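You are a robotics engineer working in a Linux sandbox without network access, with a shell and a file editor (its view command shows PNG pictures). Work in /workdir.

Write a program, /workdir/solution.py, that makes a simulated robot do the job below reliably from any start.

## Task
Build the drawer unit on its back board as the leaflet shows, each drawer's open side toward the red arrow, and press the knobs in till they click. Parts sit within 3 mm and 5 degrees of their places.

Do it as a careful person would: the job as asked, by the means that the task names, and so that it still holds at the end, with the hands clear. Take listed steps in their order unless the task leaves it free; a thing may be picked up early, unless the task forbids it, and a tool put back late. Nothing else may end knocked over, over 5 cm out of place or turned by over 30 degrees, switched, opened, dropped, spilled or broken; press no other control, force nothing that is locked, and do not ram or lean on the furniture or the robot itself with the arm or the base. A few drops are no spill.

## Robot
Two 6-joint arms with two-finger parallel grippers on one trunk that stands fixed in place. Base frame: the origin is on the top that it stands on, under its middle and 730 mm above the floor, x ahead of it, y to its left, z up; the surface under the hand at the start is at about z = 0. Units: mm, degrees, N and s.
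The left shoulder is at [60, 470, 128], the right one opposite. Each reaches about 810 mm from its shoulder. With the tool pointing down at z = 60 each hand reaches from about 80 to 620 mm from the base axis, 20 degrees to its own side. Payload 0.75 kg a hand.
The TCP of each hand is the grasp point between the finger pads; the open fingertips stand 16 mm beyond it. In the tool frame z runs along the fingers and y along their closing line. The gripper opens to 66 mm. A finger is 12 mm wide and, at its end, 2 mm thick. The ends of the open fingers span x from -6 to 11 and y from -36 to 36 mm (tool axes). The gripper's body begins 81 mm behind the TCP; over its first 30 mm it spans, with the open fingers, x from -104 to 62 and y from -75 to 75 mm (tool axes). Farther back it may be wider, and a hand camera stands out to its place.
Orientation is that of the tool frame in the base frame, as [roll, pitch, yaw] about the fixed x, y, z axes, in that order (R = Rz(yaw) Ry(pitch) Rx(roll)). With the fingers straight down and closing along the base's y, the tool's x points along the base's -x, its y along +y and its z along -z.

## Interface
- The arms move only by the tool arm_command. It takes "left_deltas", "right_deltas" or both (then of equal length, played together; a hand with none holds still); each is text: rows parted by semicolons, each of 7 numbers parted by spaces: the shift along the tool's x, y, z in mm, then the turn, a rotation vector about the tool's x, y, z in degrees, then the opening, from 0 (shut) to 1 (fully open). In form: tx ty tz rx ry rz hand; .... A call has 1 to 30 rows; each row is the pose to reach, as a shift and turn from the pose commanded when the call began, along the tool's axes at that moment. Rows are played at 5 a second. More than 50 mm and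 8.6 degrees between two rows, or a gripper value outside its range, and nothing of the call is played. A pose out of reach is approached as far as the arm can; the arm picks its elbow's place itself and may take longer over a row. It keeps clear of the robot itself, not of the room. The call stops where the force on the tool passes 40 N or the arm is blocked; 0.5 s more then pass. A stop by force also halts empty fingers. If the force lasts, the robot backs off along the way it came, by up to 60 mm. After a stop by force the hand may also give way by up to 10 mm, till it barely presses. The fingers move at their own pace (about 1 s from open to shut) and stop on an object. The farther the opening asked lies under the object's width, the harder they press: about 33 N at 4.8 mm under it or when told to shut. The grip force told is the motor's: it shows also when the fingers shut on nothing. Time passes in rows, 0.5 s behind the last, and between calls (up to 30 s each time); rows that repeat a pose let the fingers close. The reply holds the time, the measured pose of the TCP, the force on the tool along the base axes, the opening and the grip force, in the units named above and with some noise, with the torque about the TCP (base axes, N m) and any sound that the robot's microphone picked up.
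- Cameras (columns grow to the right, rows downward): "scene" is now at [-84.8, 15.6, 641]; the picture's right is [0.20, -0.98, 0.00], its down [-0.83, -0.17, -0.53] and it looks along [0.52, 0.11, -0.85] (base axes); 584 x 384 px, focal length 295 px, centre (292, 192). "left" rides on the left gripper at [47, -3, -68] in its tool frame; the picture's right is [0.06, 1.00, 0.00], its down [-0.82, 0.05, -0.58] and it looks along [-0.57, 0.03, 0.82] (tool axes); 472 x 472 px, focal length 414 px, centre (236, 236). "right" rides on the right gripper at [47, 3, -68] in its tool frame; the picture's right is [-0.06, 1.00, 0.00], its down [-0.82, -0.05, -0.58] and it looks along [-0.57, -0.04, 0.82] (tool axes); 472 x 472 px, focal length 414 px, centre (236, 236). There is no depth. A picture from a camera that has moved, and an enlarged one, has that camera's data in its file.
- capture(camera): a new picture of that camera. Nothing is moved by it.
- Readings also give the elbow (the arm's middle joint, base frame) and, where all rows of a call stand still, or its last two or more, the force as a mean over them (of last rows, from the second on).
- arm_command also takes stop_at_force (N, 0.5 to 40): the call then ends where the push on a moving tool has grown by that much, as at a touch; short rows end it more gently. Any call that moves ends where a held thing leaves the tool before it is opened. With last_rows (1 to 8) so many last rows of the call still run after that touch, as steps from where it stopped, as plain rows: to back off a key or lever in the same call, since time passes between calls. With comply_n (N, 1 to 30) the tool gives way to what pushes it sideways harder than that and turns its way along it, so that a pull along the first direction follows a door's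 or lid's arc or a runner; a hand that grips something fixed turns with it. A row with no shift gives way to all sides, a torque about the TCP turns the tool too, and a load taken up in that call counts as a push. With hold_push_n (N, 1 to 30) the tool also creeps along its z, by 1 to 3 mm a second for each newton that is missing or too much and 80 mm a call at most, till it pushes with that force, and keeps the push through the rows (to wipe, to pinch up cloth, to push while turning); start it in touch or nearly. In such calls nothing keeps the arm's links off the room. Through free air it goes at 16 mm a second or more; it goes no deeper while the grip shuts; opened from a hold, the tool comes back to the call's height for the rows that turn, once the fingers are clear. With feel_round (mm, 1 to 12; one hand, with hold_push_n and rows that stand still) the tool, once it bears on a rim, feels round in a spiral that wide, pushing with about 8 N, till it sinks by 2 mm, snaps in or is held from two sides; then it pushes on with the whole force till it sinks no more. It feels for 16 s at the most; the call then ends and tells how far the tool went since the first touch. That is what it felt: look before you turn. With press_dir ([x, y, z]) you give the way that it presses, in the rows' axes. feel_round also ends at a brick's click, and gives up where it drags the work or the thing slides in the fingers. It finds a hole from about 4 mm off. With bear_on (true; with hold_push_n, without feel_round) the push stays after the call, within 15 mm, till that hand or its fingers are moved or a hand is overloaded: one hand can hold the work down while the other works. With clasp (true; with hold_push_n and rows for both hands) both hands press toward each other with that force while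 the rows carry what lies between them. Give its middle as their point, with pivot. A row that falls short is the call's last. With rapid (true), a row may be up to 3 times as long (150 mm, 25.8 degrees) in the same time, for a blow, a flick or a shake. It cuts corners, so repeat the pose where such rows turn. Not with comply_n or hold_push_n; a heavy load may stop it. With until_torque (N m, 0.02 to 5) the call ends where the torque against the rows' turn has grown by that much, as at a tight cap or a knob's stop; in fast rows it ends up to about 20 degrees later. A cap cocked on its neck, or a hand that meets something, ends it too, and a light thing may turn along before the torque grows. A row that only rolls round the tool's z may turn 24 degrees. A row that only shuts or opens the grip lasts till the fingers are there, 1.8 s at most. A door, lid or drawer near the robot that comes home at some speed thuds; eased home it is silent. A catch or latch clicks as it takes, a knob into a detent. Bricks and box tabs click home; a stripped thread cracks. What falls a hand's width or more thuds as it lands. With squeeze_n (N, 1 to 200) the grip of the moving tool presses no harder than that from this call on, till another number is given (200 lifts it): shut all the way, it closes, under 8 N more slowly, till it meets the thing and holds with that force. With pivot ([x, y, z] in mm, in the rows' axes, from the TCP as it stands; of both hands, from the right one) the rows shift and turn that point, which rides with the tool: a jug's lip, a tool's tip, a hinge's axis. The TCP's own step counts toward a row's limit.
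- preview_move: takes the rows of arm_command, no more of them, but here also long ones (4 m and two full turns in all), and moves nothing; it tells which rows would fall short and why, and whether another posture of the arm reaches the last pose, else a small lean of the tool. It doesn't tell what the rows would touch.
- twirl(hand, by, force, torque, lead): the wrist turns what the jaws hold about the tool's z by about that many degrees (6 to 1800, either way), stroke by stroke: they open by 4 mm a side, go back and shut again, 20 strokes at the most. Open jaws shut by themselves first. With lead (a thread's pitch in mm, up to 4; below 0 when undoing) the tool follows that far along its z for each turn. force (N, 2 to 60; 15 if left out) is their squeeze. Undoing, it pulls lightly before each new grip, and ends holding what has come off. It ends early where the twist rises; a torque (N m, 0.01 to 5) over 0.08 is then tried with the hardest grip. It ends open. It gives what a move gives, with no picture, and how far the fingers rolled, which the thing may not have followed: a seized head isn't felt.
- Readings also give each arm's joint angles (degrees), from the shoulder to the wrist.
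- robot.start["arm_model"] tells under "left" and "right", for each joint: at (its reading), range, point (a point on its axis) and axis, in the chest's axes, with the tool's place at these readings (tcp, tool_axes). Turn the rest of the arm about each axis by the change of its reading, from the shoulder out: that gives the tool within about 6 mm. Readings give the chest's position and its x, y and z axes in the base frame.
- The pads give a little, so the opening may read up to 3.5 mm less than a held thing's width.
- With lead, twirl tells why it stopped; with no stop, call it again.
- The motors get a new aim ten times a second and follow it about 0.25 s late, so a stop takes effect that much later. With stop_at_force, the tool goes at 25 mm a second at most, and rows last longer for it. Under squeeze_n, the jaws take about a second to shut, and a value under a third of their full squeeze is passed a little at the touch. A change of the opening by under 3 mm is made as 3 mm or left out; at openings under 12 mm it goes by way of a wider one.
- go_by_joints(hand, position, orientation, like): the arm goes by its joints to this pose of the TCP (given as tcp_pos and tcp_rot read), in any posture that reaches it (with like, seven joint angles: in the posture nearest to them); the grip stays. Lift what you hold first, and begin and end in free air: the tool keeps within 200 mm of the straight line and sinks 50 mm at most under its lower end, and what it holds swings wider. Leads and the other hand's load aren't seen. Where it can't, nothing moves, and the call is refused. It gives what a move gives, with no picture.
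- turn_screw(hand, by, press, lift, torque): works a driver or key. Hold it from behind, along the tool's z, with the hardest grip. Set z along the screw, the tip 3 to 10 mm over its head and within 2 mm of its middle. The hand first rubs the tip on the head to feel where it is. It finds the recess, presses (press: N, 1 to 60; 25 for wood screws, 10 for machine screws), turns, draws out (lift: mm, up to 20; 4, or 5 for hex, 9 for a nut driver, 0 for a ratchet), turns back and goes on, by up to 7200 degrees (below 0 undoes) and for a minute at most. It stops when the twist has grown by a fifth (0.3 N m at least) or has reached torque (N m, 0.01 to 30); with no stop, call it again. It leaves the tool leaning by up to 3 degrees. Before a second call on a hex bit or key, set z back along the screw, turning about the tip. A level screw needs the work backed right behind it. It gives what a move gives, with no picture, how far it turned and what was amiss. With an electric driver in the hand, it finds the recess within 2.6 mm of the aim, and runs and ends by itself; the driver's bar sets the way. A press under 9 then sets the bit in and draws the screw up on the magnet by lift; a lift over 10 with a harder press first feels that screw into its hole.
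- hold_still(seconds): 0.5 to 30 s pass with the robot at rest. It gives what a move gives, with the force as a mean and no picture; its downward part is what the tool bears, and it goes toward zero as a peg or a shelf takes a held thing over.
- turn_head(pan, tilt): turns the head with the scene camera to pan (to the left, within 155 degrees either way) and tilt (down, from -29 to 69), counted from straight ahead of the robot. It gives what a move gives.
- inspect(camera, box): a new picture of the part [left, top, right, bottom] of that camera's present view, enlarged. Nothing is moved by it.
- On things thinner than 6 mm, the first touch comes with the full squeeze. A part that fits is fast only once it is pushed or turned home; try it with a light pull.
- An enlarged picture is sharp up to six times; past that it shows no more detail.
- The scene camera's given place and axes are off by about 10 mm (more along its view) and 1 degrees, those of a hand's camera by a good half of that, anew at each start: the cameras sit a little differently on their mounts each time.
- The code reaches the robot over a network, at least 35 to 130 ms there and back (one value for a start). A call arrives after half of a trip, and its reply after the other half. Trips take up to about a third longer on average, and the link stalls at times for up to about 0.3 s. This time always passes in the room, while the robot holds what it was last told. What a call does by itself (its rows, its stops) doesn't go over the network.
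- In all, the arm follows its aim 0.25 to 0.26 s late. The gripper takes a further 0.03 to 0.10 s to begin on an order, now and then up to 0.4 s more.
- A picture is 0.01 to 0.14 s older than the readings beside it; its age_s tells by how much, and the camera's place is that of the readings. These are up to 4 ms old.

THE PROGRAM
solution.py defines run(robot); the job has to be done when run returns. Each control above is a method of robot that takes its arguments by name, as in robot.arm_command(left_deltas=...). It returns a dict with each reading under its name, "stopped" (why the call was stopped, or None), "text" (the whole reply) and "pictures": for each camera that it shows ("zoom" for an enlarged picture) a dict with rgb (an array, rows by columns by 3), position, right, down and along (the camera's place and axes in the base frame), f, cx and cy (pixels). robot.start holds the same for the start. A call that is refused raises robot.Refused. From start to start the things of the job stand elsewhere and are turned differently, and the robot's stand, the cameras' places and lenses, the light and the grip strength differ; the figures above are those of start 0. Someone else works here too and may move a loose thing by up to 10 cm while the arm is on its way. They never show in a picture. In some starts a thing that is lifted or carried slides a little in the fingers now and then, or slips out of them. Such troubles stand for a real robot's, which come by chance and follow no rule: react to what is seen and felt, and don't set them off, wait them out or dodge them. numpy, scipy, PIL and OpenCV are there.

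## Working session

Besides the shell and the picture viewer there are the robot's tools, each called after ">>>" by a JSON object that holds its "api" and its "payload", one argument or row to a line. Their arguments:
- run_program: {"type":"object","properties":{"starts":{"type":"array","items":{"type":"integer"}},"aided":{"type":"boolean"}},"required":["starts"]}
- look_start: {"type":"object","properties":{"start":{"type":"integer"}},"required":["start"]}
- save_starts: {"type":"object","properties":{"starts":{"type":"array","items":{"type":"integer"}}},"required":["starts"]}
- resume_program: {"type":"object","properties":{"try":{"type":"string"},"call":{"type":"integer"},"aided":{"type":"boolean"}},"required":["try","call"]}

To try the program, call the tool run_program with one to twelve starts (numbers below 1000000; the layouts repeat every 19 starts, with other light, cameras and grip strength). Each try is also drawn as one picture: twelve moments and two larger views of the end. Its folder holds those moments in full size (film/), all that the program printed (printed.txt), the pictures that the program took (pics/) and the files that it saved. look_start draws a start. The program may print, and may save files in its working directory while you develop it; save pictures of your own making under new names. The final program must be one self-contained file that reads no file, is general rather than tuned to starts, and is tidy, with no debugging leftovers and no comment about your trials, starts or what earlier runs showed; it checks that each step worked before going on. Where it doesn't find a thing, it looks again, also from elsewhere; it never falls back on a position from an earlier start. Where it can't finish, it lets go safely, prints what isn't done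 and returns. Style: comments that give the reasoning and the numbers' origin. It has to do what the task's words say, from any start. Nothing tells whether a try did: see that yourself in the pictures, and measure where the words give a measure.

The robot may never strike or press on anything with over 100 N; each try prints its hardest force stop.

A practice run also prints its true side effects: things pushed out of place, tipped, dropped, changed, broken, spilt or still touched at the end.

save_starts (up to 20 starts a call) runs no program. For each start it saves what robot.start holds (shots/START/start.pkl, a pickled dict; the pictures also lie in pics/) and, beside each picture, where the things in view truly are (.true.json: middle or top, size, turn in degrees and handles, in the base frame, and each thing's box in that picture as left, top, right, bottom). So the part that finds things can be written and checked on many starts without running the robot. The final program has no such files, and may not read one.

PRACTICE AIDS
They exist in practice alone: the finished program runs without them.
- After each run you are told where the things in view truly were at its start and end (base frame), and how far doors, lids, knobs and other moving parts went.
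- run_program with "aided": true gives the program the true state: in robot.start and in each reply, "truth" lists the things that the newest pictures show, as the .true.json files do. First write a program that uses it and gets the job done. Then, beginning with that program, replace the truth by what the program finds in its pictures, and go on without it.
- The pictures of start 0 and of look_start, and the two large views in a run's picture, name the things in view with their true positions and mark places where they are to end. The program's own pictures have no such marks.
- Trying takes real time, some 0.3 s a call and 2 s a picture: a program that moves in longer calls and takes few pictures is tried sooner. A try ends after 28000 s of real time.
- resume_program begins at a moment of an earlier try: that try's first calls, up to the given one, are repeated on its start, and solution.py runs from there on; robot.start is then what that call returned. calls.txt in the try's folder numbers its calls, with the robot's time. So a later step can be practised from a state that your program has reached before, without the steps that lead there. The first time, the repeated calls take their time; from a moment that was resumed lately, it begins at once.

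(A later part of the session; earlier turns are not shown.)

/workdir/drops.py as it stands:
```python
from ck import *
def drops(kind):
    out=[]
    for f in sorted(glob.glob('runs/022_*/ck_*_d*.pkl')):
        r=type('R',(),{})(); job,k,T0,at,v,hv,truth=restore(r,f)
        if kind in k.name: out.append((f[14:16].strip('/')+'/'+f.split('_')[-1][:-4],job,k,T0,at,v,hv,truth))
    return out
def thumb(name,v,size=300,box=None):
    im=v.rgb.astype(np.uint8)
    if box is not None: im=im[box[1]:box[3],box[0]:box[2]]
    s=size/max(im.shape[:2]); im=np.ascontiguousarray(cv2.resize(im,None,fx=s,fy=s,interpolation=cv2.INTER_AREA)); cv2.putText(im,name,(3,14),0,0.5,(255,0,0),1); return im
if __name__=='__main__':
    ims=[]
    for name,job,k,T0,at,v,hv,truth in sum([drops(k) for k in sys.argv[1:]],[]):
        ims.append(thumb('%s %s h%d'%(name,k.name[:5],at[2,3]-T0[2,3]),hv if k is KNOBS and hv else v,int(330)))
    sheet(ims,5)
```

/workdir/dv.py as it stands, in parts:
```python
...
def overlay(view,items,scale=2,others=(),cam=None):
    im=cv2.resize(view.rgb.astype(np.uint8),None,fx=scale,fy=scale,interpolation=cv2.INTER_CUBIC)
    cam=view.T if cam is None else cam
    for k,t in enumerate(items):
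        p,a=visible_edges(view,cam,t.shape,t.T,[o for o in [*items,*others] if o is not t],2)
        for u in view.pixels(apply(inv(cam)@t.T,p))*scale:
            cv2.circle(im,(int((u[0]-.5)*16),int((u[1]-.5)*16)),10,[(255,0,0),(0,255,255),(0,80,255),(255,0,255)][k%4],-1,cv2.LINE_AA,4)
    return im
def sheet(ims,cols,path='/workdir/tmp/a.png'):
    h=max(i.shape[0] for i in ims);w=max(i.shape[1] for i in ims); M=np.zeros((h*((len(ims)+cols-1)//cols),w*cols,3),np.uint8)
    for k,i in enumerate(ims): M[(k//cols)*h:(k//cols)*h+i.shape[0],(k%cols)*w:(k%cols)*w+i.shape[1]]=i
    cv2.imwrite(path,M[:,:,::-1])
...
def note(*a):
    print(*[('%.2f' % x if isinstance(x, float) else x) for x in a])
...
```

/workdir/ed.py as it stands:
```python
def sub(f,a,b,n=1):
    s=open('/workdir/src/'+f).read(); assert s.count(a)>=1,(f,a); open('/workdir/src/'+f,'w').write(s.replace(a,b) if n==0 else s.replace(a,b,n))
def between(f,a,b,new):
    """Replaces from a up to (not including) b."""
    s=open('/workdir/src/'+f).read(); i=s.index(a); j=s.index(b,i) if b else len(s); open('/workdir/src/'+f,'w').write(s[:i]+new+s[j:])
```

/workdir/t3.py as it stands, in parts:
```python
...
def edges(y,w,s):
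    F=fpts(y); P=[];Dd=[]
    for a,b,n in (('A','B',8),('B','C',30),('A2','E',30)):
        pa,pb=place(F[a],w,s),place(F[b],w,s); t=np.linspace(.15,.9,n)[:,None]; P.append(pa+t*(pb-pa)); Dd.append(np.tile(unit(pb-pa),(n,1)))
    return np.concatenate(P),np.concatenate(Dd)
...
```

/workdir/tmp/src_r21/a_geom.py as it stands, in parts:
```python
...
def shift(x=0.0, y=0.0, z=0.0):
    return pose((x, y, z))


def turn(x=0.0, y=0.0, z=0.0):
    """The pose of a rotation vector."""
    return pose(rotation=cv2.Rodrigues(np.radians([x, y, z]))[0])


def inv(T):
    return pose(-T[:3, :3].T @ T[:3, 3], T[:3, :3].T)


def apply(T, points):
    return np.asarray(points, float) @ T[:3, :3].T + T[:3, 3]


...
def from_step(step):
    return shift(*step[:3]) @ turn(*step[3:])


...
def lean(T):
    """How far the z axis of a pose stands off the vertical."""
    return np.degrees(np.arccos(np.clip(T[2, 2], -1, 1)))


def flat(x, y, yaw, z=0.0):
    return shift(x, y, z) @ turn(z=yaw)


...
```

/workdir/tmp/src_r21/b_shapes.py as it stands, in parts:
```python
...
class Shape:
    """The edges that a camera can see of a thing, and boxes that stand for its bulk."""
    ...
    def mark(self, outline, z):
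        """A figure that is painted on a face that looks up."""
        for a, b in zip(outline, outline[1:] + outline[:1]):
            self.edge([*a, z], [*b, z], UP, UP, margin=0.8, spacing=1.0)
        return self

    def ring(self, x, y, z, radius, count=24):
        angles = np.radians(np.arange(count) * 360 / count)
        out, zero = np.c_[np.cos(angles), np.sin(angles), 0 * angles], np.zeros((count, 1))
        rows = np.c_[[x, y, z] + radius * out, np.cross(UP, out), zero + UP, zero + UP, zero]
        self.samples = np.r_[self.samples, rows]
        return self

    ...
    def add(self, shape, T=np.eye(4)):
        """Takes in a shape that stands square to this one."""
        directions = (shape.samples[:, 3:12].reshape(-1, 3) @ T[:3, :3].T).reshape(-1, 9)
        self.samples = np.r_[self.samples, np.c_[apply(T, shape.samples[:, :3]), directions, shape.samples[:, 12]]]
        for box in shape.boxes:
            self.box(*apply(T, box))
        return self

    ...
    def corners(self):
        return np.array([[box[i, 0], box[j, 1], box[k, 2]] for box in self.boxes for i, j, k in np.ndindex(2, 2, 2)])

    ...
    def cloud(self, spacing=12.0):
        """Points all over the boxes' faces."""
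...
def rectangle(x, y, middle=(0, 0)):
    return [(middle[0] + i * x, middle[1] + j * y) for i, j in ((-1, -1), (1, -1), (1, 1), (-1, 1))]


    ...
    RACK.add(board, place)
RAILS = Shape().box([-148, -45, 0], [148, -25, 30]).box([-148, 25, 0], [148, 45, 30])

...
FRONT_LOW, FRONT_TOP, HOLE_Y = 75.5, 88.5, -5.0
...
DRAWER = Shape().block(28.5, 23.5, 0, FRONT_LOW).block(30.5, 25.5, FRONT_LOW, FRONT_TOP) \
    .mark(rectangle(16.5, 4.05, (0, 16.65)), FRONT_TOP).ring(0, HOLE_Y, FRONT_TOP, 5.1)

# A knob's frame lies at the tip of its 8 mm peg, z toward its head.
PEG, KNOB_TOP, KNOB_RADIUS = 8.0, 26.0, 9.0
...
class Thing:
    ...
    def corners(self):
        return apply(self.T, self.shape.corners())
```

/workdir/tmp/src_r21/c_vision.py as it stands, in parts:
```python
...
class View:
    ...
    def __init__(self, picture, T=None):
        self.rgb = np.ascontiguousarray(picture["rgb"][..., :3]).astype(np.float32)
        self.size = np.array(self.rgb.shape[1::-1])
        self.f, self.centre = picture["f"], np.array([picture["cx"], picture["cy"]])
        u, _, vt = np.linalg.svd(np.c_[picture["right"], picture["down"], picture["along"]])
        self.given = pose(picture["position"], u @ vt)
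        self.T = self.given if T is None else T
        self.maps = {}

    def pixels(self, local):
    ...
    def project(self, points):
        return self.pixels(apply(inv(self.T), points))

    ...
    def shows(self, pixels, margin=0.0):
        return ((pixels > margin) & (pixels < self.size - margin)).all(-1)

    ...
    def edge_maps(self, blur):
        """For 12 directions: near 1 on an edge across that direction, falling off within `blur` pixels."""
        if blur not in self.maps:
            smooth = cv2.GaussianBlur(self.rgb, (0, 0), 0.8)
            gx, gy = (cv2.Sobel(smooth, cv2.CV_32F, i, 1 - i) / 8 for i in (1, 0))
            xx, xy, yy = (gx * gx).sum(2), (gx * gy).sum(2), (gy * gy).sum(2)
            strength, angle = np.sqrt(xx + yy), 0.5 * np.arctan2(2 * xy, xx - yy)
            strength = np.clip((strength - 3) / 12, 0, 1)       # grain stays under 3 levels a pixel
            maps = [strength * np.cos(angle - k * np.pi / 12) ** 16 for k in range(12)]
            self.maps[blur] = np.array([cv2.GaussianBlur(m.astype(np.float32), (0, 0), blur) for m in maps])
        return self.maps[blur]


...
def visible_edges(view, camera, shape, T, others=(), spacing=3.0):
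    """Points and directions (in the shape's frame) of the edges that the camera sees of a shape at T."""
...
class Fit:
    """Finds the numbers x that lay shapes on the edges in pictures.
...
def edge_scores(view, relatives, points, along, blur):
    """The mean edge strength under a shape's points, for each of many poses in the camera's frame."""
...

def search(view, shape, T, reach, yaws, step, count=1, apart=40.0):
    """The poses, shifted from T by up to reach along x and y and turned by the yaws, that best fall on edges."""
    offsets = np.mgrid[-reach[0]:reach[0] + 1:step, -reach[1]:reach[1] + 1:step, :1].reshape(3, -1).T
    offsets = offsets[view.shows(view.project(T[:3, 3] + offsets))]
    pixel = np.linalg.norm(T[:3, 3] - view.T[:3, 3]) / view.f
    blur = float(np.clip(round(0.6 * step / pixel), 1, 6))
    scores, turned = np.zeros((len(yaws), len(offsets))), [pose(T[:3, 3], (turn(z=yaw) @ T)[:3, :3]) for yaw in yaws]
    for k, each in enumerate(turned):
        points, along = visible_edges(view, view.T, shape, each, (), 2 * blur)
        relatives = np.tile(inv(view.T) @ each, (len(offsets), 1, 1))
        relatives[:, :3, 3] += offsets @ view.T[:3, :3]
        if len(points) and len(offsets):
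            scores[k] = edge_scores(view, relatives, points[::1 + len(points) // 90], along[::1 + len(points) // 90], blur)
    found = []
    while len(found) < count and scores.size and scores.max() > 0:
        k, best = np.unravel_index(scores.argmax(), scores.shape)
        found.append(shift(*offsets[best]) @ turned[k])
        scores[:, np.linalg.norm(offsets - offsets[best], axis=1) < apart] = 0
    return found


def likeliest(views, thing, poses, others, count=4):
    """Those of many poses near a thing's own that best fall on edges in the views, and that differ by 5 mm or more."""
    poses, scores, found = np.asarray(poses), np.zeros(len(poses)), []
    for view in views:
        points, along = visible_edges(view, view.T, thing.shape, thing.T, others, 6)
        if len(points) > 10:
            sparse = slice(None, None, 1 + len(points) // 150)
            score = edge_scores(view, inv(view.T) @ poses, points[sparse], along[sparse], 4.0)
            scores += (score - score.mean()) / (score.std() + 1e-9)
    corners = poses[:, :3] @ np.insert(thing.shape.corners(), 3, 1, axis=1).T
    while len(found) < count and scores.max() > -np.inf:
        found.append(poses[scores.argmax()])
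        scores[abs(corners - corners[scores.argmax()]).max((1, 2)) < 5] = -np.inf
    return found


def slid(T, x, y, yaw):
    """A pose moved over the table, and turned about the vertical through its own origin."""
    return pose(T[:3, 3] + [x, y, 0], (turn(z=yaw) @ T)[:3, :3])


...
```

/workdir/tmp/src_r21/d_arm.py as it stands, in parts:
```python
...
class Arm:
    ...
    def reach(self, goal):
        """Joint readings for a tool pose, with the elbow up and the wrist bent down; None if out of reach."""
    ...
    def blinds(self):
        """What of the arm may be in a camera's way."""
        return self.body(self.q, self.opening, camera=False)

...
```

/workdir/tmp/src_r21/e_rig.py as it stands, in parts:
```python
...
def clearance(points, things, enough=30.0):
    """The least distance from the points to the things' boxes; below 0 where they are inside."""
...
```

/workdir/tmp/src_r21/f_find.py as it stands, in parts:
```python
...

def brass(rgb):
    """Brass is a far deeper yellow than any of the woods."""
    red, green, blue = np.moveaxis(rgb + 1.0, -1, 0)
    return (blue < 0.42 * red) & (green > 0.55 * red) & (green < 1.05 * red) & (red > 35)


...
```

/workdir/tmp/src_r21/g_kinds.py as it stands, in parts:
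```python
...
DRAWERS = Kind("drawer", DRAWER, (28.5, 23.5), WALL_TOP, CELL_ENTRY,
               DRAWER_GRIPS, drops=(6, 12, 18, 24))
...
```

View /workdir/tmp/b.png

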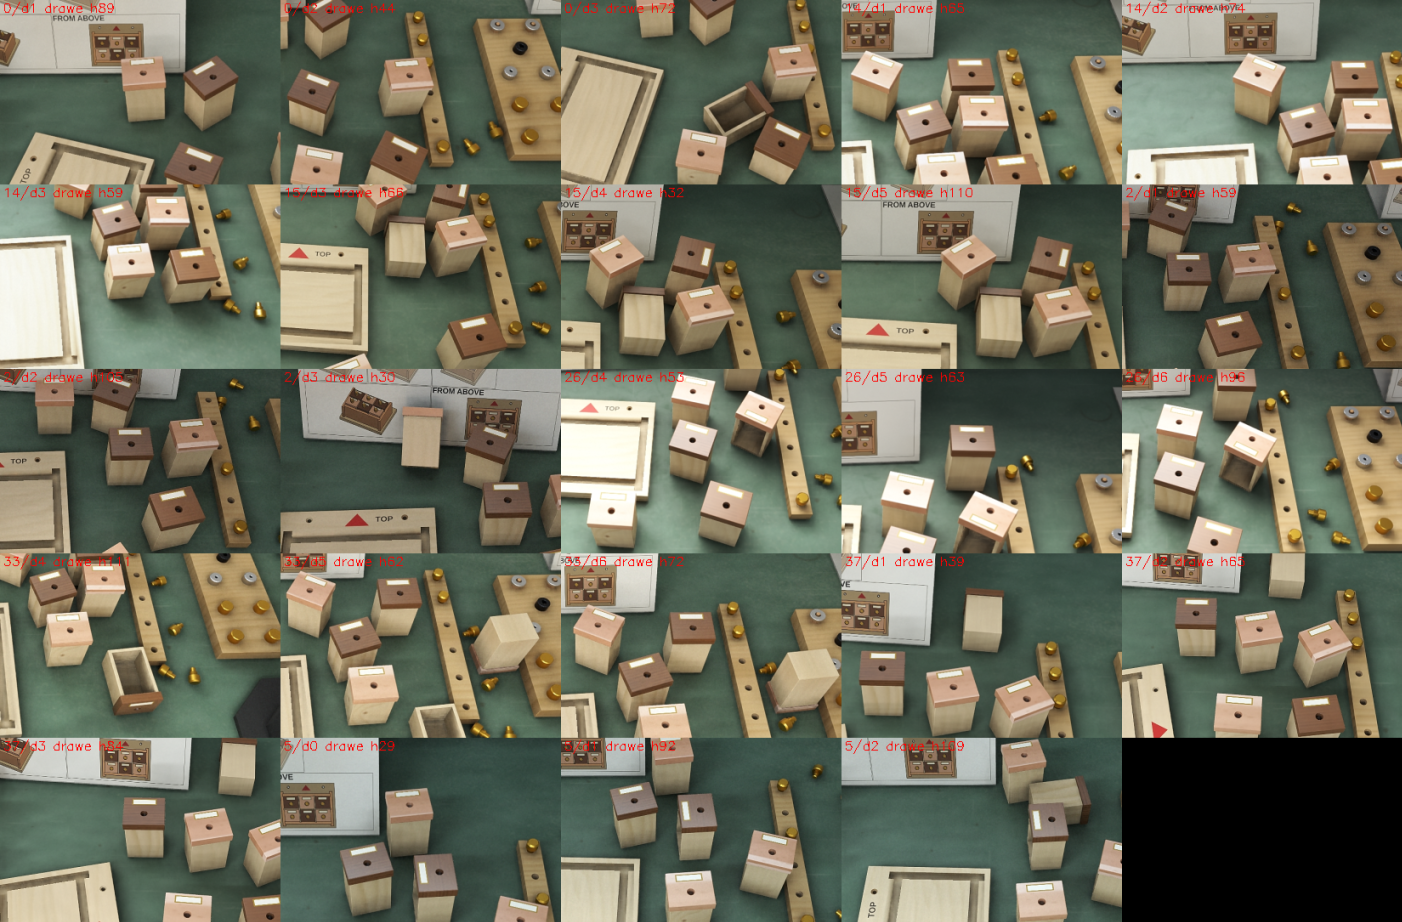

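View /workdir/tmp/a.png

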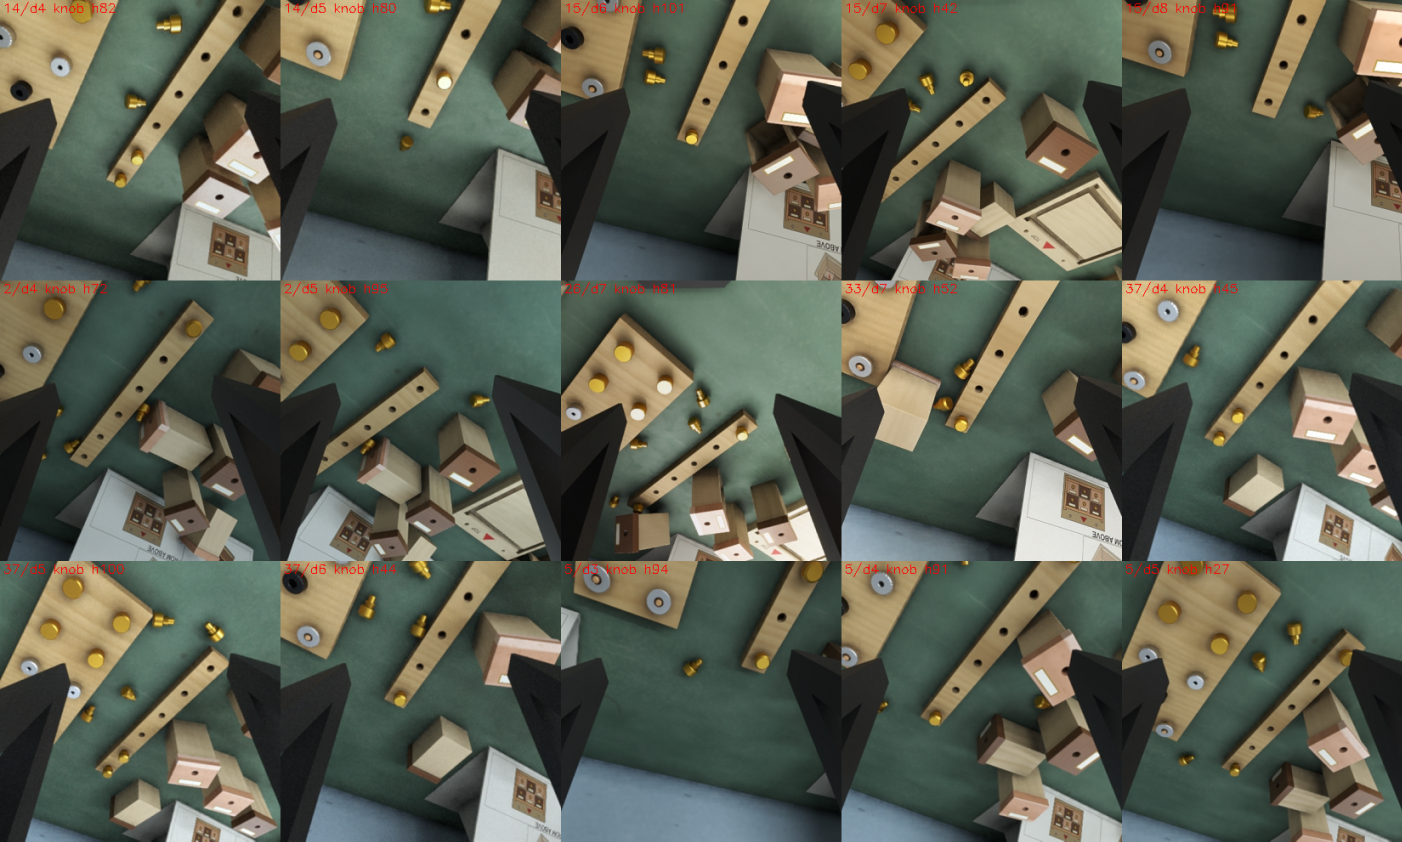

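```bash
cd /workdir
cat > t.py <<'E'
from ed import *
sub('c_vision.py','''        self.maps = {}
''','''        self.maps, self.heed = {}, 1.0      # heed: the pixels in which a search may use edges
''')
sub('c_vision.py','''strength = np.clip((strength - 3) / 12, 0, 1)       # grain''','''strength = np.clip((strength - 3) / 12, 0, 1) * self.heed       # grain''')
between('c_vision.py','def search(','def likeliest','''def scan(view, shape, poses, offsets, step):
    """How well a shape falls on edges, for each of some poses with each of many offsets that lie `step` apart."""
    pixel = np.linalg.norm(poses[0][:3, 3] - view.T[:3, 3]) / view.f
    blur = float(np.clip(round(0.6 * step / pixel), 1, 6))
    scores = np.zeros((len(poses), len(offsets)))
    for k, each in enumerate(poses):
        points, along = visible_edges(view, view.T, shape, each, (), 2 * blur)
        relatives = np.tile(inv(view.T) @ each, (len(offsets), 1, 1))
        relatives[:, :3, 3] += offsets @ view.T[:3, :3]
        if len(points) and len(offsets):
            scores[k] = edge_scores(view, relatives, points[::1 + len(points) // 90], along[::1 + len(points) // 90], blur)
    return scores


def search(view, shape, T, reach, yaws, step, count=1, apart=40.0):
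    """The poses, shifted from T by up to reach along x and y and turned by the yaws, that best fall on edges."""
    offsets = np.mgrid[-reach[0]:reach[0] + 1:step, -reach[1]:reach[1] + 1:step, :1].reshape(3, -1).T
    offsets = offsets[view.shows(view.project(T[:3, 3] + offsets))]
    turned, found = [slid(T, 0, 0, yaw) for yaw in yaws], []
    scores = scan(view, shape, turned, offsets, step)
    while len(found) < count and scores.size and scores.max() > 0:
        k, best = np.unravel_index(scores.argmax(), scores.shape)
        found.append(shift(*offsets[best]) @ turned[k])
        scores[:, np.linalg.norm(offsets - offsets[best], axis=1) < apart] = 0
    return found


''')
sub('f_find.py','def brass(','''def strange(view, things):
    """The pixels that show neither the green mat nor a known thing."""
    red, green, blue = np.moveaxis(cv2.GaussianBlur(view.rgb, (0, 0), 1.5), -1, 0)
    mask = ((red > green - 3) & (red > blue - 3) & (red > 40)).astype(np.uint8)
    for thing in things:
        for box in thing.corners.reshape(-1, 8, 3):
            if apply(inv(view.T), box)[:, 2].min() > 20:
                cv2.fillConvexPoly(mask, cv2.convexHull(view.project(box).astype(np.int32)), 0)
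    return cv2.morphologyEx(mask, cv2.MORPH_OPEN, np.ones((7, 7)))


def find_fallen(views, shape, tilts, level, point, others, blinds):
    """The pose of a thing that has come to rest within 17 cm of a point, or None. blinds: what else hides it in each view.

    It is sought with each of the tilts, on a level; then the best poses are fitted freely to all the views.
    """
    middle, fits = shift(*(shape.corners().min(0) + shape.corners().max(0)) / 2), []

    def fitted(T, chosen, reaches):
        @lru_cache(maxsize=1)
        def poses(*x):      # a hand's camera may be off by a millimetre or two
            return [views[0].T] + [shift(*x[6:]) @ view.T for view in views[1:]], T @ middle @ from_step(x[:6]) @ inv(middle)
        fit = Fit([(views[k], shape, lambda x, k=k: (poses(*x)[0][k], poses(*x)[1]), others + blinds[k]) for k in chosen],
                  [10] * 6 + [1.5] * 3, reaches)
        return fit.merit, fit.hits.sum() / max(60, fit.expected.sum()), poses(*fit.x)[1]

    grid = point * [1, 1, 0] + np.mgrid[-170:171:4, -170:171:4, :1].reshape(3, -1).T
    for k, view in enumerate(views):
        mask = strange(view, others)
        view.heed = cv2.dilate(mask, np.ones((11, 11)))
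        pixels = view.project(grid + [0, 0, 35])
        inside = view.shows(pixels)
        spots = grid[inside][cv2.dilate(mask, np.ones((35, 35)))[tuple(pixels[inside].astype(int).T[::-1])] > 0]
        if not len(spots):
            continue
        centre, rests = spots.mean(0), [tilt @ inv(middle) for tilt in tilts]
        poses = [flat(*centre[:2], yaw, level - apply(rest, shape.corners())[:, 2].min()) @ rest
                 for rest in rests for yaw in range(0, 360, 8)]
        scores, starts = scan(view, shape, poses, spots - centre, 5), []
        for best in np.argsort(-scores.max(1))[:100]:
            T = shift(*spots[scores[best].argmax()] - centre) @ poses[best]
            if len(starts) < 10 and all(abs(apply(T, shape.corners()) - apply(each, shape.corners())).max() > 16 for each in starts):
                starts.append(T)
        singles = sorted((fitted(T, [k], (12, 9, 6, 4, 2.5, 1.5)) for T in starts), key=lambda fit: -fit[0])
        # The ways round that look nearly alike are told apart by all the views together.
        fits += [fitted(T @ middle @ flip @ inv(middle), range(len(views)), (12, 9, 6, 4, 2.5, 1.5))
                 for _, _, T in singles[:2] for flip in (np.eye(4), turn(x=180), turn(y=180), turn(z=180))]
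    fits = [fit for fit in fits if fit[1] > 0.6 and clearance(apply(fit[2], shape.cloud()), others) > -5]
    note('  fallen', [(round(fit[0]), round(fit[1], 2)) for fit in sorted(fits, key=lambda fit: -fit[0])][:6])
    return max(fits, key=lambda fit: fit[0])[2] if fits else None


def brass(''')
E
python3 t.py; cat > t2.py <<'E'
from drops import *
ims=[]
for name,job,k,T0,at,v,hv,truth in drops('drawer'):
    if name not in('33/d4','0/d3','15/d3'): continue
    v.heed=1.0; hv.heed=1.0; t=time.time()
    arm=job.left
    T=find_fallen([v,hv],DRAWER,[turn(**{ax:a}) for ax in 'xy' for a in range(0,181,15)],0,at[:3,3],job.things,[[],[]])
    print(name,time.time()-t,T is not None and (T[:3,3],T[:3,2]))
    if T is not None:
        for w in(v,hv):
            c=w.project(apply(T,[0,0,44])).astype(int); im=overlay(w,[Thing('',DRAWER,T)],3,job.things); c=np.clip(c*3,250,np.array(im.shape[1::-1])-250); ims.append(im[c[1]-250:c[1]+250,c[0]-250:c[0]+250])
sheet(ims,3)
E
python3 t2.py
```

```text
  fallen [(47, np.float64(0.88)), (46, np.float64(0.88)), (6, np.float64(0.65)), (5, np.float64(0.65)), (-12, np.float64(0.62))]
0/d3 7.122812271118164 (array([204.63, -64.78,  22.35]), array([ 0.48, -0.87,  0.03]))
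  fallen [(52, np.float64(0.92)), (52, np.float64(0.92)), (52, np.float64(0.92)), (51, np.float64(0.92)), (51, np.float64(0.92)), (51, np.float64(0.92))]
15/d3 5.642378330230713 (array([ 326.03, -177.5 ,   22.7 ]), array([ 1.  , -0.09,  0.03]))
  fallen [(57, np.float64(0.92)), (57, np.float64(0.92)), (49, np.float64(0.89)), (49, np.float64(0.89)), (-5, np.float64(0.67)), (-6, np.float64(0.67))]
33/d4 7.907165765762329 (array([ 219.75, -220.7 ,   23.81]), array([-0.99, -0.11,  0.03]))
```

View /workdir/tmp/a.png

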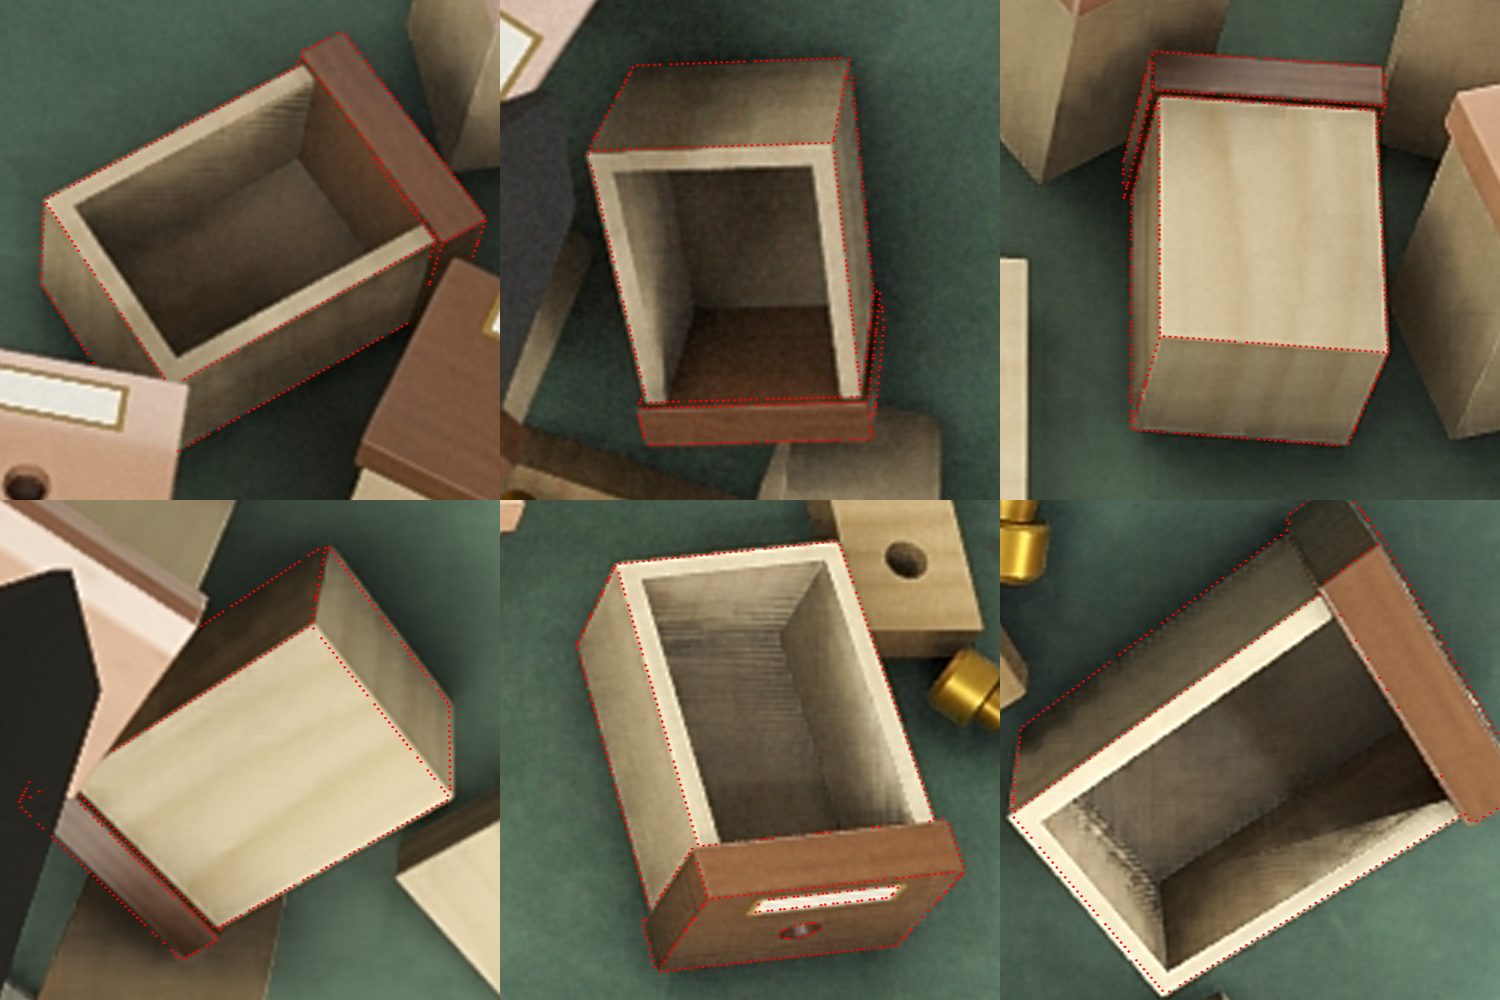

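```bash
cd /workdir; cat > t.py <<'E'
from ed import *
sub('b_shapes.py','''    .mark(rectangle(16.5, 4.05, (0, 16.65)), FRONT_TOP).ring(0, HOLE_Y, FRONT_TOP, 5.1)

# A knob''','''    .mark(rectangle(16.5, 4.05, (0, 16.65)), FRONT_TOP).ring(0, HOLE_Y, FRONT_TOP, 5.1) \\
    .add(Shape().mark(rectangle(23.5, 35.25, (0, -40.25)), 23.5), turn(x=-90))        # the rim of its 5 mm walls

# A knob''')
sub('b_shapes.py','''RAILS = Shape().box([-148, -45, 0], [148, -25, 30]).box([-148, 25, 0], [148, 45, 30])''','''RAIL_TOP = 26.0
RAILS = Shape().box([-148, -45, 0], [148, -25, RAIL_TOP]).box([-148, 25, 0], [148, 45, RAIL_TOP])''')
E
python3 t.py; cat > t2.py <<'E'
from drops import *
import dv
ims=[]; last=[]
dv.note=lambda *a:last.append(a)
for name,job,k,T0,at,v,hv,truth in sum([drops(k) for k in sys.argv[1:]],[]):
    views=[w for w in(v,hv) if w]
    for w in views: w.heed=1.0
    t=time.time()
    tilts=[turn(**{ax:a}) for ax in 'xy' for a in range(0,181,15)] if k is DRAWERS else [turn(x=a) for a in range(-90,91,15)]
    T=find_fallen(views,k.shape,tilts,0 if k is DRAWERS else 15,at[:3,3],job.things,[[],[]])
    print(name,k.name[:5],len(views),'%.0fs'%(time.time()-t),T is not None and (apply(T,[0,0,42]).round(),round(lean(T))),[(a,float(b)) for a,b in last[-1][1][:3]])
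    im=overlay(v,[Thing('',k.shape,T)] if T is not None else [],330/max(v.size),job.things); cv2.putText(im,name,(3,14),0,0.5,(255,0,0),1); ims.append(im)
sheet(ims,5,'tmp/%s.png'%sys.argv[1])
E
(python3 t2.py board divider > tmp/o1.txt &  python3 t2.py drawer > tmp/o2.txt; wait); cat tmp/o1.txt tmp/o2.txt | sed 's/array//'
```

```text
0/d0 side  2 5s (([418., 341.,  69.]), 0) [(51, 0.98), (51, 0.98)]
14/d0 side  2 5s False []
15/d0 side  2 5s False []
15/d1 cross 2 5s False []
15/d2 cross 2 6s (([421., 271.,  33.]), 90) [(43, 0.94), (43, 0.94), (43, 0.94)]
2/d0 side  2 6s (([489., 413.,   7.]), 90) [(32, 0.91), (32, 0.91), (31, 0.9)]
26/d0 cross 2 7s False []
33/d0 cross 2 6s False []
37/d0 side  2 5s (([480., 380.,  32.]), 90) [(47, 0.97), (47, 0.97), (47, 0.97)]
26/d1 long  2 6s False []
26/d2 short 2 6s False []
26/d3 short 2 5s (([307., 385.,  30.]), 90) [(48, 0.94), (48, 0.94), (44, 0.93)]
33/d1 long  2 4s False []
33/d2 short 2 4s False []
33/d3 short 2 5s (([312., 323.,  29.]), 90) [(54, 0.97), (54, 0.97), (54, 0.97)]
0/d1 drawe 2 7s (([422.,  27.,  41.]), 0) [(88, 0.99), (88, 0.99), (88, 0.99)]
0/d2 drawe 2 8s (([ 289., -183.,   41.]), 0) [(86, 0.96), (86, 0.96), (86, 0.96)]
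0/d3 drawe 2 9s (([ 225., -102.,   23.]), 88) [(64, 0.89), (63, 0.89), (63, 0.89)]
14/d1 drawe 2 8s (([ 382., -186.,   40.]), 0) [(85, 0.99), (85, 0.99), (85, 0.99)]
14/d2 drawe 2 8s (([387., -49.,  41.]), 0) [(70, 0.94), (70, 0.98), (70, 0.98)]
14/d3 drawe 2 9s (([ 222., -126.,   42.]), 0) [(66, 0.89), (66, 0.89), (66, 0.89)]
15/d3 drawe 2 6s (([ 368., -181.,   24.]), 88) [(52, 0.92), (52, 0.92), (52, 0.92)]
15/d4 drawe 2 9s (([ 443., -255.,   41.]), 0) [(76, 0.9), (76, 0.9), (50, 0.91)]
15/d5 drawe 2 8s (([ 446., -137.,   41.]), 0) [(79, 0.94), (62, 0.84), (45, 0.92)]
2/d1 drawe 2 8s (([ 323., -205.,   41.]), 0) [(87, 0.96), (87, 0.96), (87, 0.96)]
2/d2 drawe 2 9s (([ 308., -109.,   40.]), 0) [(89, 0.98), (89, 0.98), (85, 0.97)]
2/d3 drawe 2 6s (([ 308., -109.,   40.]), 0) [(51, 0.99), (37, 0.91), (37, 0.91)]
26/d4 drawe 2 5s (([279., -52.,  41.]), 0) [(76, 0.95), (75, 0.95), (75, 0.95)]
26/d5 drawe 2 7s (([ 468., -151.,   40.]), 0) [(85, 0.96), (85, 0.96), (85, 0.96)]
26/d6 drawe 2 10s (([ 330., -158.,   42.]), 0) [(77, 0.93), (77, 0.93), (55, 0.89)]
33/d4 drawe 2 8s (([ 178., -225.,   25.]), 89) [(80, 0.94), (80, 0.94), (80, 0.94)]
33/d5 drawe 2 5s (([ 326., -343.,   46.]), 180) [(61, 0.96), (61, 0.96), (44, 0.82)]
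33/d6 drawe 2 7s (([ 397., -185.,   41.]), 0) [(92, 0.99), (92, 0.99), (92, 0.99)]
37/d1 drawe 2 7s (([ 520., -113.,   24.]), 88) [(53, 0.93), (53, 0.92), (53, 0.92)]
37/d2 drawe 2 6s (([350., -53.,  41.]), 0) [(85, 0.98), (85, 0.98), (85, 0.98)]
37/d3 drawe 2 9s (([374.,  40.,  41.]), 0) [(74, 0.95), (74, 0.95), (70, 0.93)]
5/d0 drawe 2 7s (([495., -33.,  41.]), 0) [(84, 0.96), (84, 0.96), (84, 0.96)]
5/d1 drawe 2 8s (([368., -66.,  40.]), 0) [(87, 0.95), (87, 0.95), (87, 0.95)]
5/d2 drawe 2 10s (([368., -66.,  41.]), 0) [(82, 0.91), (82, 0.91), (71, 0.91)]
```

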